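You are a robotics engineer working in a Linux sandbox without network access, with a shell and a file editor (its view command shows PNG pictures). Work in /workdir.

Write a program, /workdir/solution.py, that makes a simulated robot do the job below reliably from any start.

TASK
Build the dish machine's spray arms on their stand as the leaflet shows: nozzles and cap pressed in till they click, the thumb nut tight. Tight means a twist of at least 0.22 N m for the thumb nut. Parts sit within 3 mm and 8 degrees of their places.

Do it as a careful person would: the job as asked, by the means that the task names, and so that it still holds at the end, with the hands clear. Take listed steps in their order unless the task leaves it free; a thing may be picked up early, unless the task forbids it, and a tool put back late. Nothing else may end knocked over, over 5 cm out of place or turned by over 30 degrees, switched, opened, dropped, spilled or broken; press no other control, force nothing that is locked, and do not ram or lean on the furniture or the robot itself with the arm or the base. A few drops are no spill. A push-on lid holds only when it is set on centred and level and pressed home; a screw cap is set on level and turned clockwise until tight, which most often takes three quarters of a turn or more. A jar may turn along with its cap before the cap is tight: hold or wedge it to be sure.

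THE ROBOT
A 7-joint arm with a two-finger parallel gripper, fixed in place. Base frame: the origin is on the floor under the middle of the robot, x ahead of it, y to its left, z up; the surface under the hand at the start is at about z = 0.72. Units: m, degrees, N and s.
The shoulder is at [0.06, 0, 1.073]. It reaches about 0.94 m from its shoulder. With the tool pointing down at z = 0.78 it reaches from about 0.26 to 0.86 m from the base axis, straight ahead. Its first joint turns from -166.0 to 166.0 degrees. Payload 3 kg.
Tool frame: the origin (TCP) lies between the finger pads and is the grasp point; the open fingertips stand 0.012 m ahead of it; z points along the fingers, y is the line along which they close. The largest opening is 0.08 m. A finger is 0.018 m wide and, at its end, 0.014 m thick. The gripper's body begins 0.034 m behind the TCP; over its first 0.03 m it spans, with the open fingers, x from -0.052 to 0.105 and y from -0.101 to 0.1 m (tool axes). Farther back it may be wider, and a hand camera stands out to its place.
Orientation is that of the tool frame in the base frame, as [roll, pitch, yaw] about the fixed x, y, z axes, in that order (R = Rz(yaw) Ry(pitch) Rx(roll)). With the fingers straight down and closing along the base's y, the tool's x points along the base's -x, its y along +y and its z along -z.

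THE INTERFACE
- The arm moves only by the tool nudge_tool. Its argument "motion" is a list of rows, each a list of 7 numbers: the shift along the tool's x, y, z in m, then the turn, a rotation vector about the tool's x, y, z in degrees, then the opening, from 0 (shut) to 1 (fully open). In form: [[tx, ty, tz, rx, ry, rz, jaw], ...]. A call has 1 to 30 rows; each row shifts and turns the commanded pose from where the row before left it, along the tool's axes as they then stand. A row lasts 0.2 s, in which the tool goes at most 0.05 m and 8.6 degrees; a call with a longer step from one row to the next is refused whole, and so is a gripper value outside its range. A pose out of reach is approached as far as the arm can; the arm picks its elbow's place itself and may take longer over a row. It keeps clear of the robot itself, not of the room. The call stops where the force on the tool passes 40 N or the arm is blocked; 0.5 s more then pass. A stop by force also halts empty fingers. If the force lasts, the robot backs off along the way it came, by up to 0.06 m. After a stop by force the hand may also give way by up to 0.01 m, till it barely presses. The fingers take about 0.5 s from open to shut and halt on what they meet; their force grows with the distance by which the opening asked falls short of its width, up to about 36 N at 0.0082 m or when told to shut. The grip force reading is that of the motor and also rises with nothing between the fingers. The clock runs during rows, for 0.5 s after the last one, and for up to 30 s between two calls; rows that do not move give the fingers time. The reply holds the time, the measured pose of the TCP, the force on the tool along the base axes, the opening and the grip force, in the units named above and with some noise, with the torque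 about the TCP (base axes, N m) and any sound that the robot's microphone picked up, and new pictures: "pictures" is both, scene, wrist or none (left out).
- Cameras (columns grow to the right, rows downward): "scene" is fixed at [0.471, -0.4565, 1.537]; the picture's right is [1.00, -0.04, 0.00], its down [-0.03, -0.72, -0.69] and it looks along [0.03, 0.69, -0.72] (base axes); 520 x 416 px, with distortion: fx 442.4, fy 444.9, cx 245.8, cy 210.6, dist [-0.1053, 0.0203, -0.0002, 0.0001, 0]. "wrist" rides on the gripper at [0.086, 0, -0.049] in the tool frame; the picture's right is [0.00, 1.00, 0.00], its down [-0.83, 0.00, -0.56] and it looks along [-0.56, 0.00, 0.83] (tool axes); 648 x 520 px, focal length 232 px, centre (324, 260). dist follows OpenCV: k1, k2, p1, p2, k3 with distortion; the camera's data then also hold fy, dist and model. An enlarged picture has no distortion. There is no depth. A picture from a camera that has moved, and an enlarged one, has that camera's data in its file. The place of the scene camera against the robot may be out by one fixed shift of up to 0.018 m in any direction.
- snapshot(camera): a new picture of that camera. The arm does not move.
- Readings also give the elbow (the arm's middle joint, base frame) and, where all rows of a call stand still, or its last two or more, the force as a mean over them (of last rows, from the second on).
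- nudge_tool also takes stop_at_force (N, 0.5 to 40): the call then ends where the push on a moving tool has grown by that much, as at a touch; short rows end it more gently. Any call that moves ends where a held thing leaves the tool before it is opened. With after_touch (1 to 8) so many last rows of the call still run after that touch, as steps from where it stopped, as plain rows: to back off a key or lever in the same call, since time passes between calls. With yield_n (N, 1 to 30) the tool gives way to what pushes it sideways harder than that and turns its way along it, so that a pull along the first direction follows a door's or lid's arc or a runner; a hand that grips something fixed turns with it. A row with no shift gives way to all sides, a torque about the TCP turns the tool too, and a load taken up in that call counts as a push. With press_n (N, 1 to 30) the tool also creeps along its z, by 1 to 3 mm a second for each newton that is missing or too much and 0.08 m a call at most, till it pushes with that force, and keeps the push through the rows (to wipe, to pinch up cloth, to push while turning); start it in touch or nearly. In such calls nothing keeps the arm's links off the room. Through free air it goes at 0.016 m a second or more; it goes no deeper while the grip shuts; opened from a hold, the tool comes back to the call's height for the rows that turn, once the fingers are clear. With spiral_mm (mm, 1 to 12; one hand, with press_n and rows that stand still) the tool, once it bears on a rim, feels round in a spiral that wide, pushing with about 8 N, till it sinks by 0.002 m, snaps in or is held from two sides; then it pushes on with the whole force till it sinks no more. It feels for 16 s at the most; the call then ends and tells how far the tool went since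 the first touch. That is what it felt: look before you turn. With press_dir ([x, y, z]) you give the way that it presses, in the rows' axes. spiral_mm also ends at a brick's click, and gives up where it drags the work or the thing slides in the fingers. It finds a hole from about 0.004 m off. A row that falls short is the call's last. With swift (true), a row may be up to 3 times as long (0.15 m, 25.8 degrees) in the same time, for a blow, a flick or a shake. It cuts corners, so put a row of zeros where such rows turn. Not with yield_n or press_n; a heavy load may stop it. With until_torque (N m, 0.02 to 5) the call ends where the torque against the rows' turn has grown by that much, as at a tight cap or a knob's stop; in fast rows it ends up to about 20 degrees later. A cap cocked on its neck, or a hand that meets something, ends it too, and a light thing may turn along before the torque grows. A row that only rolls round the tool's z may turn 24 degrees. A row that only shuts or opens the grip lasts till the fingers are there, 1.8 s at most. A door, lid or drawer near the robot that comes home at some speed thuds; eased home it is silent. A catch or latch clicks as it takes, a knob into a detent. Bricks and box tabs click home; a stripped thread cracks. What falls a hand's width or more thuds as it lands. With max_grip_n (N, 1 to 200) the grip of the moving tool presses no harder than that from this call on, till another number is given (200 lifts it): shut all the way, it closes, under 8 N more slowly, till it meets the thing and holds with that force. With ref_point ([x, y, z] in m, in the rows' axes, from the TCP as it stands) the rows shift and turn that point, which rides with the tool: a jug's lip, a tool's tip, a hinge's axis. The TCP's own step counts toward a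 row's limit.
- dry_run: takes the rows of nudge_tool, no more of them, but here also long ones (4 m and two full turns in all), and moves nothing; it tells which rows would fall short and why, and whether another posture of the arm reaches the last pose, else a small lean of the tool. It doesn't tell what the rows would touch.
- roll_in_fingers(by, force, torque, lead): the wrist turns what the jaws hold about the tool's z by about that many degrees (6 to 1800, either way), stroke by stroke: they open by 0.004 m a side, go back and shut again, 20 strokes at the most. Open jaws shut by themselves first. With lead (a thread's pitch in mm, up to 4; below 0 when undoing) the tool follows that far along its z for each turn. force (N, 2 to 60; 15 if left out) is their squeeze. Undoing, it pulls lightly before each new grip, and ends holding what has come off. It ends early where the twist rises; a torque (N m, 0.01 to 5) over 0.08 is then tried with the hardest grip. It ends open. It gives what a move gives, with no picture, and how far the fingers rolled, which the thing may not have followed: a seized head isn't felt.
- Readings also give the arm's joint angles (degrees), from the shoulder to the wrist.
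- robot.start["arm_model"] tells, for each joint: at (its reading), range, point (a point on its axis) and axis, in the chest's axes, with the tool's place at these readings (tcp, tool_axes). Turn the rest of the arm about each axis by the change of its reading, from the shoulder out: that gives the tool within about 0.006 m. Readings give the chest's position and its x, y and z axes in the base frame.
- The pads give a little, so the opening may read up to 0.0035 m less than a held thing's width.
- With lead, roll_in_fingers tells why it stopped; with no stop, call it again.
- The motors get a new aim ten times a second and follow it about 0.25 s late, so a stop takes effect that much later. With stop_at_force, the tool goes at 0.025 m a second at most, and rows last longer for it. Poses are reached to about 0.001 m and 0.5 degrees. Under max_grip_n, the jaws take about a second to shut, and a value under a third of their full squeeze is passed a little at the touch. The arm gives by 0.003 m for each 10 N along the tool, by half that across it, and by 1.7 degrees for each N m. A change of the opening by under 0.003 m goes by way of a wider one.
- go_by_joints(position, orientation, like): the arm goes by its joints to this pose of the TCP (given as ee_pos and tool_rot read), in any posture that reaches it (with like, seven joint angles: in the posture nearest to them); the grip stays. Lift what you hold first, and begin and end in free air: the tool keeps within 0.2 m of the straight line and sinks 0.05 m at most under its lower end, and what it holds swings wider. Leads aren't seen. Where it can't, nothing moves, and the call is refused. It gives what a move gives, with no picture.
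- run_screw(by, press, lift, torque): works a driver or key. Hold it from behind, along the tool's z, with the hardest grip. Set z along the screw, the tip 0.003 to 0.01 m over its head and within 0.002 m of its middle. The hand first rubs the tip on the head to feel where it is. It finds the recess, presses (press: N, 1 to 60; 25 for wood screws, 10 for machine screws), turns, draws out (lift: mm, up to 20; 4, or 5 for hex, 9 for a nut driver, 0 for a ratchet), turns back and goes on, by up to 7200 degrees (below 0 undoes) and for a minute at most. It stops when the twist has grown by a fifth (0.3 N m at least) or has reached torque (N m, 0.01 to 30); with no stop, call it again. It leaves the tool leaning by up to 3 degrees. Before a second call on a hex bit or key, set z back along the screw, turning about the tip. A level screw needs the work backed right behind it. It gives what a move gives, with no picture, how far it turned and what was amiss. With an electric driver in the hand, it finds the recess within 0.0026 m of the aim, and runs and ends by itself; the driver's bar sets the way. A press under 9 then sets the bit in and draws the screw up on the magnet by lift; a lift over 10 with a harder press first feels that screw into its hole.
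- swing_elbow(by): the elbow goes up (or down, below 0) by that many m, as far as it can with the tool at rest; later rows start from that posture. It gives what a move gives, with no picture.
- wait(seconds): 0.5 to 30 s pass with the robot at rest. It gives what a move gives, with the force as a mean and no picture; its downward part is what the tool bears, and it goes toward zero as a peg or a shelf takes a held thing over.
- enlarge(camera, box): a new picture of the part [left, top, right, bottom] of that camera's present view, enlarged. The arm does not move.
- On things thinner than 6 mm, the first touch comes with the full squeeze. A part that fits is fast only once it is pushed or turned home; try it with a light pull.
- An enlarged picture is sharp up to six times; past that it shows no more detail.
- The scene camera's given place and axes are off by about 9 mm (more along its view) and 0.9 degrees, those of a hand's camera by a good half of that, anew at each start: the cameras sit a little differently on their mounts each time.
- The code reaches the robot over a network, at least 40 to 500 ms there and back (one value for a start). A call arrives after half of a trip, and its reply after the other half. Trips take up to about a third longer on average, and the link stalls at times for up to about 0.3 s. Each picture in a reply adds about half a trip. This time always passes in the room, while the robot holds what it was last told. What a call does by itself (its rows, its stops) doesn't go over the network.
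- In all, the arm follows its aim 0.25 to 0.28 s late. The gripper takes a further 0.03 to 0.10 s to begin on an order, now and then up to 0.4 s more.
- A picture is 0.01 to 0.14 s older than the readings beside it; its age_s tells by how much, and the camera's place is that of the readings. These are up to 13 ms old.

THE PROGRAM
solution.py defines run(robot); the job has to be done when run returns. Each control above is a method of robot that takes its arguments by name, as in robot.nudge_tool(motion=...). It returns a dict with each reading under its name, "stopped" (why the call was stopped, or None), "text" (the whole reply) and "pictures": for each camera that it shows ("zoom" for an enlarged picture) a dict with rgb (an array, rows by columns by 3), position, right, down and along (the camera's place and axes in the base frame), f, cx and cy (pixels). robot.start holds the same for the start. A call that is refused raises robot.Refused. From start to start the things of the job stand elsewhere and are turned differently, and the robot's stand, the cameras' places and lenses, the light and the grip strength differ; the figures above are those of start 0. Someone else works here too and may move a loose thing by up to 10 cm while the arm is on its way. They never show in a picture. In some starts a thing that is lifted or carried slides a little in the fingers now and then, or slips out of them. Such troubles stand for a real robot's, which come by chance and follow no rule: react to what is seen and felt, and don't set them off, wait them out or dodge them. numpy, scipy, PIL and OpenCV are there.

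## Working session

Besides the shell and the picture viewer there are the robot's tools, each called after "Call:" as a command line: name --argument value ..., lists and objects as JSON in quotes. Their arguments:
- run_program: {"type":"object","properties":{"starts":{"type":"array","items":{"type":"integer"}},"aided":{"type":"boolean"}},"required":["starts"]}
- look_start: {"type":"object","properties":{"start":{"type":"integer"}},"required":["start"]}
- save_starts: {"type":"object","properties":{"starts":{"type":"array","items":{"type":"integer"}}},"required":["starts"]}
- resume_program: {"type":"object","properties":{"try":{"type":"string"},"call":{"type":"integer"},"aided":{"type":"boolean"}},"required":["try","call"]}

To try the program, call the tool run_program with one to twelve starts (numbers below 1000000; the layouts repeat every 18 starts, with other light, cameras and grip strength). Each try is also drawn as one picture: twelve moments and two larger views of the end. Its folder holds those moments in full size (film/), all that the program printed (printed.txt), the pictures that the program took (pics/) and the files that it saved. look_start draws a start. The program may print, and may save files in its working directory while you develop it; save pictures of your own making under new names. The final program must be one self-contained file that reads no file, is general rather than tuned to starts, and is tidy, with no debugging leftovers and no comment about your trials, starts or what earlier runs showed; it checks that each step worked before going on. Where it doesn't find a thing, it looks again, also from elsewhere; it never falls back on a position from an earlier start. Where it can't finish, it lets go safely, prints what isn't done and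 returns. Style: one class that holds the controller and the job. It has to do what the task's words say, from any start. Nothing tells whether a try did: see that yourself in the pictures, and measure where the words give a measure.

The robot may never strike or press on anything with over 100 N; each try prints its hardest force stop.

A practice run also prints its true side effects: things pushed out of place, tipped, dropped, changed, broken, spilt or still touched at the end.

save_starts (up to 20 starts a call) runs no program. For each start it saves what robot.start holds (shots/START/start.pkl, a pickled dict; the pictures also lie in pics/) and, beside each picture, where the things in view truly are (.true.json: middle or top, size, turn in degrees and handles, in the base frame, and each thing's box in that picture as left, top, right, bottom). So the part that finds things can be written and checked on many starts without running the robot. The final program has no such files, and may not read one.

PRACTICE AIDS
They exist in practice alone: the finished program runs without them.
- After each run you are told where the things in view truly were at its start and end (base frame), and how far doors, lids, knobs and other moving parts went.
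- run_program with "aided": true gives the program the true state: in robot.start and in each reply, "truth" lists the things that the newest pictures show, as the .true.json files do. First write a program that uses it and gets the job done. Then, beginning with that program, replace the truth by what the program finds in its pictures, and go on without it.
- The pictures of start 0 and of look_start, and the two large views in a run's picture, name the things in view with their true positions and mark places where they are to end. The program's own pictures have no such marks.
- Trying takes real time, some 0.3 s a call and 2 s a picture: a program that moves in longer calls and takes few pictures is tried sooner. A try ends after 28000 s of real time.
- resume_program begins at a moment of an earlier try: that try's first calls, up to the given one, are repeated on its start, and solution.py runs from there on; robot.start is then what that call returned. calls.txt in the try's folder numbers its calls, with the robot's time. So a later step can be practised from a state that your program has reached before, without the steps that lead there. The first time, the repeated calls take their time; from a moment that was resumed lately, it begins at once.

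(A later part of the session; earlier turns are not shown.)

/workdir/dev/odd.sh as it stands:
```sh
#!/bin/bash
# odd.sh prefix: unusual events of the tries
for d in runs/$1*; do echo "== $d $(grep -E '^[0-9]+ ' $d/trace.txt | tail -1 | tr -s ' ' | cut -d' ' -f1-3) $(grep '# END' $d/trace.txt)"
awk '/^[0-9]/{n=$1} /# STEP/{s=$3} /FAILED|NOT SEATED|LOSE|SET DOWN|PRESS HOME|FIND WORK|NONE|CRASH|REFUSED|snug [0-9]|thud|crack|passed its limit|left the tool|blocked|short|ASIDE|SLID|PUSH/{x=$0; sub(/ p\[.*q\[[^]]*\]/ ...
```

Call:
run_program --starts '[62,64,65,66,67,69,70,71]'

```text
start 62: the program ran to its end; ended at 942 s after 540 calls; force stops 0; side effects: none; picture: runs/027_start62/film.png
truly, at the start (base frame, m): spindle stand middle [0.458, 0.005, 0.785], turned -90.0 degrees; thrust ring middle [0.25, 0.298, 0.725], turned -173.0 degrees; square hub middle [0.275, 0.399, 0.758], turned -71.0 degrees; long wash arm middle [0.301, 0.026, 0.73], turned -90.0 degrees; square spacer middle [0.527, 0.347, 0.74], turned 46.0 degrees; short rinse arm middle [0.445, 0.424, 0.736], turned -1.0 degrees; bronze collar middle [0.593, 0.339, 0.732], turned -64.0 degrees; thumb nut middle [0.412, 0.266, 0.736], turned -88.0 degrees; spindle cap middle [0.622, 0.197, 0.729], turned -27.0 degrees; wash nozzle middle [0.558, -0.304, 0.732], turned 87.0 degrees; wash nozzle middle [0.547, -0.419, 0.732], turned 143.0 degrees; wash nozzle middle [0.359, -0.175, 0.732], turned 116.0 degrees; wash nozzle middle [0.469, -0.46, 0.732], turned -147.0 degrees; wash nozzle middle [0.256, -0.199, 0.732], turned -136.0 degrees; wash nozzle middle [0.567, -0.249, 0.732], turned -52.0 degrees; corner nozzle middle [0.299, -0.227, 0.732], turned 104.0 degrees
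truly, at the end (base frame, m): spindle stand middle [0.458, 0.005, 0.785], turned -90.0 degrees; long wash arm middle [0.458, 0.005, 0.765], turned -90.0 degrees; short rinse arm middle [0.458, 0.005, 0.806], turned -2.0 degrees; bronze collar middle [0.458, 0.005, 0.819], turned -169.0 degrees; thumb nut middle [0.458, 0.005, 0.832], turned -158.0 degrees; spindle cap middle [0.458, 0.005, 0.85], turned -65.0 degrees; wash nozzle middle [0.458, -0.086, 0.778], turned 110.0 degrees; wash nozzle middle [0.457, -0.126, 0.778], turned -138.0 degrees; wash nozzle middle [0.458, -0.047, 0.778], turned 70.0 degrees; wash nozzle middle [0.458, 0.096, 0.778], turned -28.0 degrees; wash nozzle middle [0.459, 0.134, 0.778], turned -126.0 degrees; wash nozzle middle [0.458, 0.057, 0.778], turned 48.0 degrees; corner nozzle middle [0.459, 0.173, 0.778], turned -131.0 degrees; corner nozzle middle [0.457, -0.165, 0.778], turned -44.0 degrees; rinse nozzle middle [0.403, 0.007, 0.817], turned 26.0 degrees; rinse nozzle middle [0.558, 0.001, 0.817], turned -137.0 degrees
The spray arms are built.

start 64: the program ran to its end; ended at 784 s after 466 calls; force stops 0; side effects: none; picture: runs/027_start64/film.png
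truly, at the start (base frame, m): spindle stand middle [0.469, -0.067, 0.785], turned -84.0 degrees; thrust ring middle [0.497, 0.19, 0.733], turned 3.0 degrees; square hub middle [0.428, 0.206, 0.763], turned 81.0 degrees; long wash arm middle [0.308, -0.04, 0.73], turned -90.0 degrees; square spacer middle [0.547, 0.281, 0.74], turned -32.0 degrees; short rinse arm middle [0.475, 0.445, 0.728], turned -168.0 degrees; bronze collar middle [0.571, 0.184, 0.73], turned -43.0 degrees; thumb nut middle [0.292, 0.36, 0.736], turned 171.0 degrees; spindle cap middle [0.34, 0.362, 0.736], turned 56.0 degrees; wash nozzle middle [0.58, -0.356, 0.732], turned -70.0 degrees; wash nozzle middle [0.47, -0.452, 0.732], turned -120.0 degrees; wash nozzle middle [0.284, -0.309, 0.732], turned 147.0 degrees; wash nozzle middle [0.359, -0.216, 0.732], turned -115.0 degrees; wash nozzle middle [0.291, -0.411, 0.732], turned -176.0 degrees; wash nozzle middle [0.35, -0.533, 0.732], turned -103.0 degrees; corner nozzle middle [0.408, -0.472, 0.732], turned -155.0 degrees
truly, at the end (base frame, m): spindle stand middle [0.469, -0.067, 0.785], turned -84.0 degrees; long wash arm middle [0.468, -0.067, 0.765], turned -84.0 degrees; square spacer middle [0.468, -0.067, 0.787], turned -86.0 degrees; short rinse arm middle [0.468, -0.067, 0.806], turned -177.0 degrees; bronze collar middle [0.469, -0.067, 0.819], turned -11.0 degrees; thumb nut middle [0.469, -0.067, 0.832], turned 76.0 degrees; spindle cap middle [0.469, -0.067, 0.85], turned -42.0 degrees; wash nozzle middle [0.477, -0.158, 0.778], turned -65.0 degrees; wash nozzle middle [0.459, 0.023, 0.778], turned -78.0 degrees; wash nozzle middle [0.463, -0.016, 0.778], turned -103.0 degrees; wash nozzle middle [0.473, -0.119,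 0.778], turned 168.0 degrees; wash nozzle middle [0.481, -0.197, 0.778], turned -138.0 degrees; wash nozzle middle [0.455, 0.062, 0.778], turned -19.0 degrees; corner nozzle middle [0.452, 0.101, 0.778], turned -52.0 degrees; corner nozzle middle [0.485, -0.236, 0.778], turned 49.0 degrees; rinse nozzle middle [0.369, -0.072, 0.817], turned -32.0 degrees
The spray arms are built.

start 65: the program ran to its end; ended at 697 s after 468 calls; force stops 0; side effects: none; picture: runs/027_start65/film.png
truly, at the start (base frame, m): spindle stand middle [0.533, 0.334, 0.785], turned -44.0 degrees; thrust ring middle [0.366, 0.554, 0.733], turned -52.0 degrees; square hub middle [0.447, 0.613, 0.759], turned -115.0 degrees; long wash arm middle [0.437, 0.24, 0.73], turned -45.0 degrees; square spacer middle [0.361, 0.701, 0.736], turned -51.0 degrees; short rinse arm middle [0.145, 0.576, 0.735], turned -141.0 degrees; bronze collar middle [0.276, 0.486, 0.733], turned 49.0 degrees; thumb nut middle [0.517, 0.527, 0.728], turned -55.0 degrees; spindle cap middle [0.293, 0.588, 0.736], turned 170.0 degrees; wash nozzle middle [0.542, 0.045, 0.732], turned 144.0 degrees; wash nozzle middle [0.516, 0.085, 0.732], turned -148.0 degrees; wash nozzle middle [0.92, 0.079, 0.732], turned 34.0 degrees; wash nozzle middle [0.674, 0.339, 0.732], turned -94.0 degrees; wash nozzle middle [0.855, 0.03, 0.732], turned 1.0 degrees; wash nozzle middle [0.408, 0.19, 0.732], turned 172.0 degrees; corner nozzle middle [0.66, 0.182, 0.732], turned 124.0 degrees
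truly, at the end (base frame, m): spindle stand middle [0.533, 0.334, 0.785], turned -44.0 degrees; long wash arm middle [0.532, 0.334, 0.765], turned -45.0 degrees; square spacer middle [0.532, 0.334, 0.787], turned -135.0 degrees; short rinse arm middle [0.532, 0.334, 0.806], turned -137.0 degrees; bronze collar middle [0.532, 0.334, 0.819], turned 11.0 degrees; thumb nut middle [0.533, 0.334, 0.832], turned -122.0 degrees; spindle cap middle [0.533, 0.334, 0.85], turned 177.0 degrees; wash nozzle middle [0.597, 0.27, 0.778], turned -179.0 degrees; wash nozzle middle [0.495, 0.37, 0.778], turned -32.0 degrees; wash nozzle middle [0.44, 0.425, 0.778], turned 173.0 degrees; wash nozzle middle [0.468, 0.398, 0.778], turned -79.0 degrees; wash nozzle middle [0.625, 0.243, 0.778], turned -2.0 degrees; wash nozzle middle [0.57, 0.297, 0.778], turned 18.0 degrees; corner nozzle middle [0.653, 0.215, 0.778], turned 130.0 degrees; corner nozzle middle [0.412, 0.452, 0.778], turned 0.0 degrees; rinse nozzle middle [0.459, 0.266, 0.817], turned 168.0 degrees
The spray arms are built.

start 66: the program ran to its end; ended at 963 s after 523 calls; force stops 0; side effects: none; picture: runs/027_start66/film.png
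truly, at the start (base frame, m): spindle stand middle [0.496, -0.172, 0.785], turned -91.0 degrees; thrust ring middle [0.602, 0.268, 0.731], turned -10.0 degrees; square hub middle [0.56, 0.152, 0.763], turned 79.0 degrees; long wash arm middle [0.314, -0.147, 0.73], turned -89.0 degrees; square spacer middle [0.581, 0.074, 0.737], turned 159.0 degrees; short rinse arm middle [0.428, 0.336, 0.733], turned 161.0 degrees; bronze collar middle [0.265, 0.137, 0.725], turned -4.0 degrees; thumb nut middle [0.334, 0.145, 0.736], turned -74.0 degrees; spindle cap middle [0.495, 0.135, 0.736], turned -63.0 degrees; wash nozzle middle [0.378, -0.572, 0.732], turned -3.0 degrees; wash nozzle middle [0.283, -0.396, 0.732], turned 48.0 degrees; wash nozzle middle [0.248, -0.282, 0.732], turned 30.0 degrees; wash nozzle middle [0.39, -0.254, 0.732], turned 5.0 degrees; wash nozzle middle [0.377, -0.307, 0.732], turned 83.0 degrees; wash nozzle middle [0.306, -0.555, 0.732], turned -180.0 degrees; corner nozzle middle [0.255, -0.417, 0.732], turned 135.0 degrees
truly, at the end (base frame, m): spindle stand middle [0.496, -0.172, 0.785], turned -91.0 degrees; long wash arm middle [0.495, -0.172, 0.765], turned -91.0 degrees; square spacer middle [0.496, -0.171, 0.787], turned 178.0 degrees; short rinse arm middle [0.496, -0.172, 0.806], turned 177.0 degrees; bronze collar middle [0.496, -0.172, 0.819], turned -23.0 degrees; thumb nut middle [0.496, -0.172, 0.832], turned -165.0 degrees; spindle cap middle [0.496, -0.172, 0.85], turned -66.0 degrees; wash nozzle middle [0.497, -0.12, 0.778], turned 165.0 degrees; wash nozzle middle [0.498, -0.042, 0.778], turned -150.0 degrees; wash nozzle middle [0.498, -0.081, 0.778], turned 85.0 degrees; wash nozzle middle [0.493, -0.302, 0.778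], turned -24.0 degrees; wash nozzle middle [0.494, -0.224, 0.778], turned 10.0 degrees; wash nozzle middle [0.493, -0.263, 0.778], turned -110.0 degrees; corner nozzle middle [0.499, -0.003, 0.778], turned -119.0 degrees; corner nozzle middle [0.492, -0.341, 0.778], turned 27.0 degrees; rinse nozzle middle [0.441, -0.169, 0.817], turned -152.0 degrees
The spray arms are built.

start 67: the program ran to its end; ended at 738 s after 470 calls; force stops 0; side effects: none; picture: runs/027_start67/film.png
truly, at the start (base frame, m): spindle stand middle [0.478, -0.09, 0.785], turned -90.0 degrees; thrust ring middle [0.601, -0.004, 0.725], turned -131.0 degrees; square hub middle [0.478, 0.287, 0.763], turned 133.0 degrees; long wash arm middle [0.313, -0.097, 0.73], turned -90.0 degrees; square spacer middle [0.579, 0.265, 0.74], turned 48.0 degrees; short rinse arm middle [0.463, 0.376, 0.735], turned -177.0 degrees; bronze collar middle [0.246, 0.125, 0.725], turned -168.0 degrees; thumb nut middle [0.463, 0.119, 0.728], turned -27.0 degrees; spindle cap middle [0.277, 0.39, 0.729], turned 84.0 degrees; wash nozzle middle [0.274, -0.433, 0.732], turned 7.0 degrees; wash nozzle middle [0.401, -0.223, 0.732], turned -153.0 degrees; wash nozzle middle [0.24, -0.065, 0.732], turned -156.0 degrees; wash nozzle middle [0.617, -0.273, 0.732], turned 10.0 degrees; wash nozzle middle [0.443, -0.575, 0.732], turned -112.0 degrees; wash nozzle middle [0.607, -0.469, 0.732], turned 148.0 degrees; corner nozzle middle [0.585, -0.227, 0.732], turned 2.0 degrees
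truly, at the end (base frame, m): spindle stand middle [0.478, -0.09, 0.785], turned -90.0 degrees; long wash arm middle [0.477, -0.09, 0.765], turned -90.0 degrees; short rinse arm middle [0.478, -0.09, 0.806], turned 176.0 degrees; bronze collar middle [0.478, -0.09, 0.819], turned 177.0 degrees; thumb nut middle [0.478, -0.09, 0.832], turned 150.0 degrees; spindle cap middle [0.478, -0.09, 0.85], turned 93.0 degrees; wash nozzle middle [0.478, -0.038, 0.778], turned -153.0 degrees; wash nozzle middle [0.477, -0.142, 0.778], turned 125.0 degrees; wash nozzle middle [0.477, -0.22, 0.778], turned 168.0 degrees; wash nozzle middle [0.478, 0.001, 0.778], turned 83.0 degrees; wash nozzle middle [0.477, -0.181, 0.778], turned -13.0 degrees; wash nozzle middle [0.478, 0.04, 0.778], turned 140.0 degrees; corner nozzle middle [0.478, 0.079, 0.778], turned -4.0 degrees; corner nozzle middle [0.477, -0.259, 0.778], turned 178.0 degrees; rinse nozzle middle [0.378, -0.084, 0.817], turned -141.0 degrees; rinse nozzle middle [0.577, -0.096, 0.817], turned 172.0 degrees
The spray arms are built.

start 69: the program ran to its end; ended at 916 s after 568 calls; force stops 0; side effects: none; picture: runs/027_start69/film.png
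truly, at the start (base frame, m): spindle stand middle [0.363, 0.348, 0.785], turned -45.0 degrees; thrust ring middle [0.025, 0.417, 0.729], turned 132.0 degrees; square hub middle [0.124, 0.5, 0.763], turned 74.0 degrees; long wash arm middle [0.246, 0.26, 0.73], turned -45.0 degrees; square spacer middle [0.071, 0.55, 0.74], turned 150.0 degrees; short rinse arm middle [-0.008, 0.605, 0.736], turned 41.0 degrees; bronze collar middle [0.007, 0.518, 0.733], turned -52.0 degrees; thumb nut middle [0.219, 0.637, 0.736], turned 128.0 degrees; spindle cap middle [-0.001, 0.763, 0.729], turned 135.0 degrees; wash nozzle middle [0.637, 0.023, 0.732], turned 174.0 degrees; wash nozzle middle [0.417, 0.196, 0.729], turned 27.0 degrees; wash nozzle middle [0.549, 0.327, 0.732], turned 148.0 degrees; wash nozzle middle [0.398, 0.191, 0.732], turned 161.0 degrees; wash nozzle middle [0.488, -0.017, 0.732], turned -49.0 degrees; wash nozzle middle [0.306, 0.131, 0.732], turned -53.0 degrees; corner nozzle middle [0.344, 0.07, 0.732], turned -43.0 degrees
truly, at the end (base frame, m): spindle stand middle [0.362, 0.348, 0.785], turned -45.0 degrees; thrust ring middle [0.362, 0.348, 0.74], turned 15.0 degrees; long wash arm middle [0.363, 0.348, 0.765], turned -45.0 degrees; square spacer middle [0.363, 0.348, 0.787], turned 135.0 degrees; short rinse arm middle [0.363, 0.348, 0.806], turned 44.0 degrees; bronze collar middle [0.362, 0.348, 0.819], turned -98.0 degrees; thumb nut middle [0.362, 0.348, 0.832], turned 5.0 degrees; spindle cap middle [0.362, 0.348, 0.85], turned -172.0 degrees; wash nozzle middle [0.4, 0.311, 0.778], turned 30.0 degrees; wash nozzle middle [0.455, 0.257, 0.778], turned -150.0 degrees; wash nozzle middle [0.326, 0.384, 0.778], turned -177.0 degrees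; wash nozzle middle [0.427, 0.284, 0.778], turned 137.0 degrees; wash nozzle middle [0.298, 0.412, 0.778], turned 51.0 degrees; wash nozzle middle [0.27, 0.439, 0.778], turned 13.0 degrees; corner nozzle middle [0.483, 0.229, 0.778], turned -60.0 degrees; corner nozzle middle [0.242, 0.467, 0.778], turned -35.0 degrees
The spray arms are built.

start 70: the program ran to its end; ended at 722 s after 481 calls; force stops 1, the hardest at 40 N; side effects: none; picture: runs/027_start70/film.png
truly, at the start (base frame, m): spindle stand middle [0.403, 0.447, 0.785], turned -43.0 degrees; thrust ring middle [0.105, 0.6, 0.733], turned -104.0 degrees; square hub middle [0.063, 0.47, 0.759], turned -91.0 degrees; long wash arm middle [0.283, 0.312, 0.73], turned -45.0 degrees; square spacer middle [0.231, 0.666, 0.74], turned 8.0 degrees; short rinse arm middle [0.081, 0.68, 0.736], turned 45.0 degrees; bronze collar middle [-0.016, 0.528, 0.725], turned -14.0 degrees; thumb nut middle [0.438, 0.556, 0.728], turned -150.0 degrees; spindle cap middle [0.181, 0.833, 0.729], turned -158.0 degrees; wash nozzle middle [0.327, 0.194, 0.732], turned 145.0 degrees; wash nozzle middle [0.513, 0.01, 0.732], turned -58.0 degrees; wash nozzle middle [0.382, 0.142, 0.732], turned -142.0 degrees; wash nozzle middle [0.6, 0.349, 0.732], turned 144.0 degrees; wash nozzle middle [0.67, 0.032, 0.732], turned 86.0 degrees; wash nozzle middle [0.448, 0.236, 0.732], turned -84.0 degrees; corner nozzle middle [0.694, 0.248, 0.732], turned 21.0 degrees
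truly, at the end (base frame, m): spindle stand middle [0.404, 0.446, 0.785], turned -43.0 degrees; thrust ring middle [0.404, 0.447, 0.74], turned -134.0 degrees; square hub middle [0.403, 0.446, 0.779], turned -135.0 degrees; long wash arm middle [0.403, 0.446, 0.765], turned -44.0 degrees; square spacer middle [0.404, 0.446, 0.787], turned -45.0 degrees; short rinse arm middle [0.403, 0.446, 0.806], turned 43.0 degrees; bronze collar middle [0.403, 0.446, 0.819], turned -108.0 degrees; thumb nut middle [0.404, 0.446, 0.832], turned 138.0 degrees; spindle cap middle [0.404, 0.446, 0.85], turned 174.0 degrees; wash nozzle middle [0.469, 0.384, 0.778], turned 166.0 degrees; wash nozzle middle [0.497, 0.357, 0.778], turned -17.0 degrees; wash nozzle middle [0.337, 0.509, 0.778], turned -68.0 degrees; wash nozzle middle [0.441, 0.41, 0.778], turned -29.0 degrees; wash nozzle middle [0.309, 0.536, 0.778], turned 175.0 degrees; wash nozzle middle [0.366, 0.482, 0.778], turned -33.0 degrees; corner nozzle middle [0.526, 0.33, 0.778], turned 63.0 degrees
The spray arms are built.

start 71: the program ran to its end; ended at 788 s after 538 calls; force stops 0; side effects: none; picture: runs/027_start71/film.png
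truly, at the start (base frame, m): spindle stand middle [0.601, 0.066, 0.785], turned -84.0 degrees; thrust ring middle [0.368, 0.473, 0.725], turned -77.0 degrees; square hub middle [0.56, 0.394, 0.763], turned -148.0 degrees; long wash arm middle [0.408, 0.06, 0.73], turned -90.0 degrees; square spacer middle [0.535, 0.586, 0.732], turned 62.0 degrees; short rinse arm middle [0.567, 0.47, 0.736], turned -5.0 degrees; bronze collar middle [0.361, 0.324, 0.725], turned 109.0 degrees; thumb nut middle [0.442, 0.323, 0.736], turned 112.0 degrees; spindle cap middle [0.675, 0.404, 0.736], turned 81.0 degrees; wash nozzle middle [0.358, 0.157, 0.732], turned -14.0 degrees; wash nozzle middle [0.47, -0.379, 0.732], turned -150.0 degrees; wash nozzle middle [0.469, -0.064, 0.732], turned 160.0 degrees; wash nozzle middle [0.746, -0.058, 0.732], turned -134.0 degrees; wash nozzle middle [0.357, -0.087, 0.732], turned 48.0 degrees; wash nozzle middle [0.547, -0.397, 0.732], turned 98.0 degrees; corner nozzle middle [0.711, -0.387, 0.732], turned -143.0 degrees
truly, at the end (base frame, m): spindle stand middle [0.601, 0.066, 0.785], turned -84.0 degrees; thrust ring middle [0.601, 0.067, 0.74], turned -145.0 degrees; long wash arm middle [0.601, 0.067, 0.765], turned -85.0 degrees; square spacer middle [0.601, 0.067, 0.787], turned 4.0 degrees; short rinse arm middle [0.601, 0.067, 0.806], turned 3.0 degrees; bronze collar middle [0.601, 0.066, 0.819], turned 16.0 degrees; thumb nut middle [0.601, 0.066, 0.832], turned -14.0 degrees; spindle cap middle [0.601, 0.066, 0.85], turned 26.0 degrees; wash nozzle middle [0.589, 0.196, 0.778], turned -72.0 degrees; wash nozzle middle [0.614, -0.063, 0.778], turned -76.0 degrees; wash nozzle middle [0.606, 0.015, 0.778], turned 16.0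 degrees; wash nozzle middle [0.61, -0.024, 0.778], turned -99.0 degrees; wash nozzle middle [0.596, 0.119, 0.778], turned 120.0 degrees; wash nozzle middle [0.593, 0.157, 0.778], turned 158.0 degrees; corner nozzle middle [0.585, 0.235, 0.778], turned -145.0 degrees; corner nozzle middle [0.617, -0.101, 0.778], turned -140.0 degrees
The spray arms are built.
```

```bash
cd /workdir; bash dev/odd.sh 027 10 | grep -v "let_go<put" | cut -c1-110
```

```text
== runs/027_start62 535 1185/154 942.3    # END 20 fitted 284 MB
s14 c366  # snug 0.320
s14 c379  # snug 0.253
s14 c391  # snug 0.263
s18 c461  # TRAVEL FAILED [357.7 9.6 854.5]
s18 c461  # TRAVEL FAILED [357.7 9.6 854.5]
s18 c461  # TRAVEL FAILED [357.7 9.6 854.5]
s18 c461  # TRAVEL FAILED [357.7 9.6 854.5]
s18 c461  # TRAVEL FAILED [357.7 9.6 854.5]
s18 c461  # TRAVEL FAILED [357.7 9.6 854.5]
s18 c461  # SET DOWN False
== runs/027_start64 466 974/114 783.5    # END 20 fitted 282 MB
s14 c368  # snug 0.483
== runs/027_start65 468 950/113 697.2    # END 20 fitted 281 MB
s14 c371  # snug 0.477
== runs/027_start66 523 1234/235 963.3    # END 20 fitted 282 MB
s1 c70  # plan ASIDE rinse nozzle 0.7s cost 0.5 grip 0.0 risk 0.0 open 14 tilt 0 lift -1 [ 580.2 -227.7 742.5]
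s1 c74  # plan ASIDE rinse nozzle 1.0s cost 0.2 grip 0.0 risk 0.0 open 14 tilt 0 lift -1 [ 580.2 -227.8 742.5]
s1 c78  # SET DOWN True
s4 c123  # LOSE wash nozzle [ 389.8 -253. 720. ]
s7 c185  # SET DOWN True
s7 c208  # PRESS HOME
s8 c231  # SET DOWN True
s8 c253  # PRESS HOME
s14 c428  # snug 0.437
== runs/027_start67 470 941/115 737.9    # END 20 fitted 282 MB
s14 c366  # snug 0.477
== runs/027_start69 568 1124/177 916.0    # END 20 fitted 284 MB
s8 c249  # SET DOWN True
s8 c271  # PRESS HOME
s12 c342 342 733/157 583.7 nudge fetch STOPPED:stopped in row 3: the held thing left the tool; the commanded p
s12 c342  # LOSE rinse arm [ -8. 604.5 752.9]
s14 c468  # snug 0.443
== runs/027_start70 481 968/118 721.8    # END 20 fitted 282 MB
s1 c69  # plan ASIDE thumb nut 0.6s cost 2.7 grip 0.0 risk 0.0 open 14 tilt 0 lift -1 [438.6 556.1 736. ]
s1 c73  # plan ASIDE thumb nut 0.4s cost 0.2 grip 0.0 risk 0.0 open 14 tilt 0 lift -1 [438.5 555.5 736. ]
s1 c77  # SET DOWN True
s14 c384  # snug 0.463
== runs/027_start71 538 1067/143 788.2    # END 20 fitted 282 MB
s4 c119 119 352/74 197.4 go_by travel<line_up LIKE[ 12 12 0 127 0 41 -53] STOPPED:the held thing left the tool
s4 c119  # TRAVEL FAILED [596.3 117.4 814.5]
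s4 c119  # LOSE wash nozzle [534.2 147. 838.3]
s8 c267  # PRESS HOME
s14 c442  # snug 0.477
```

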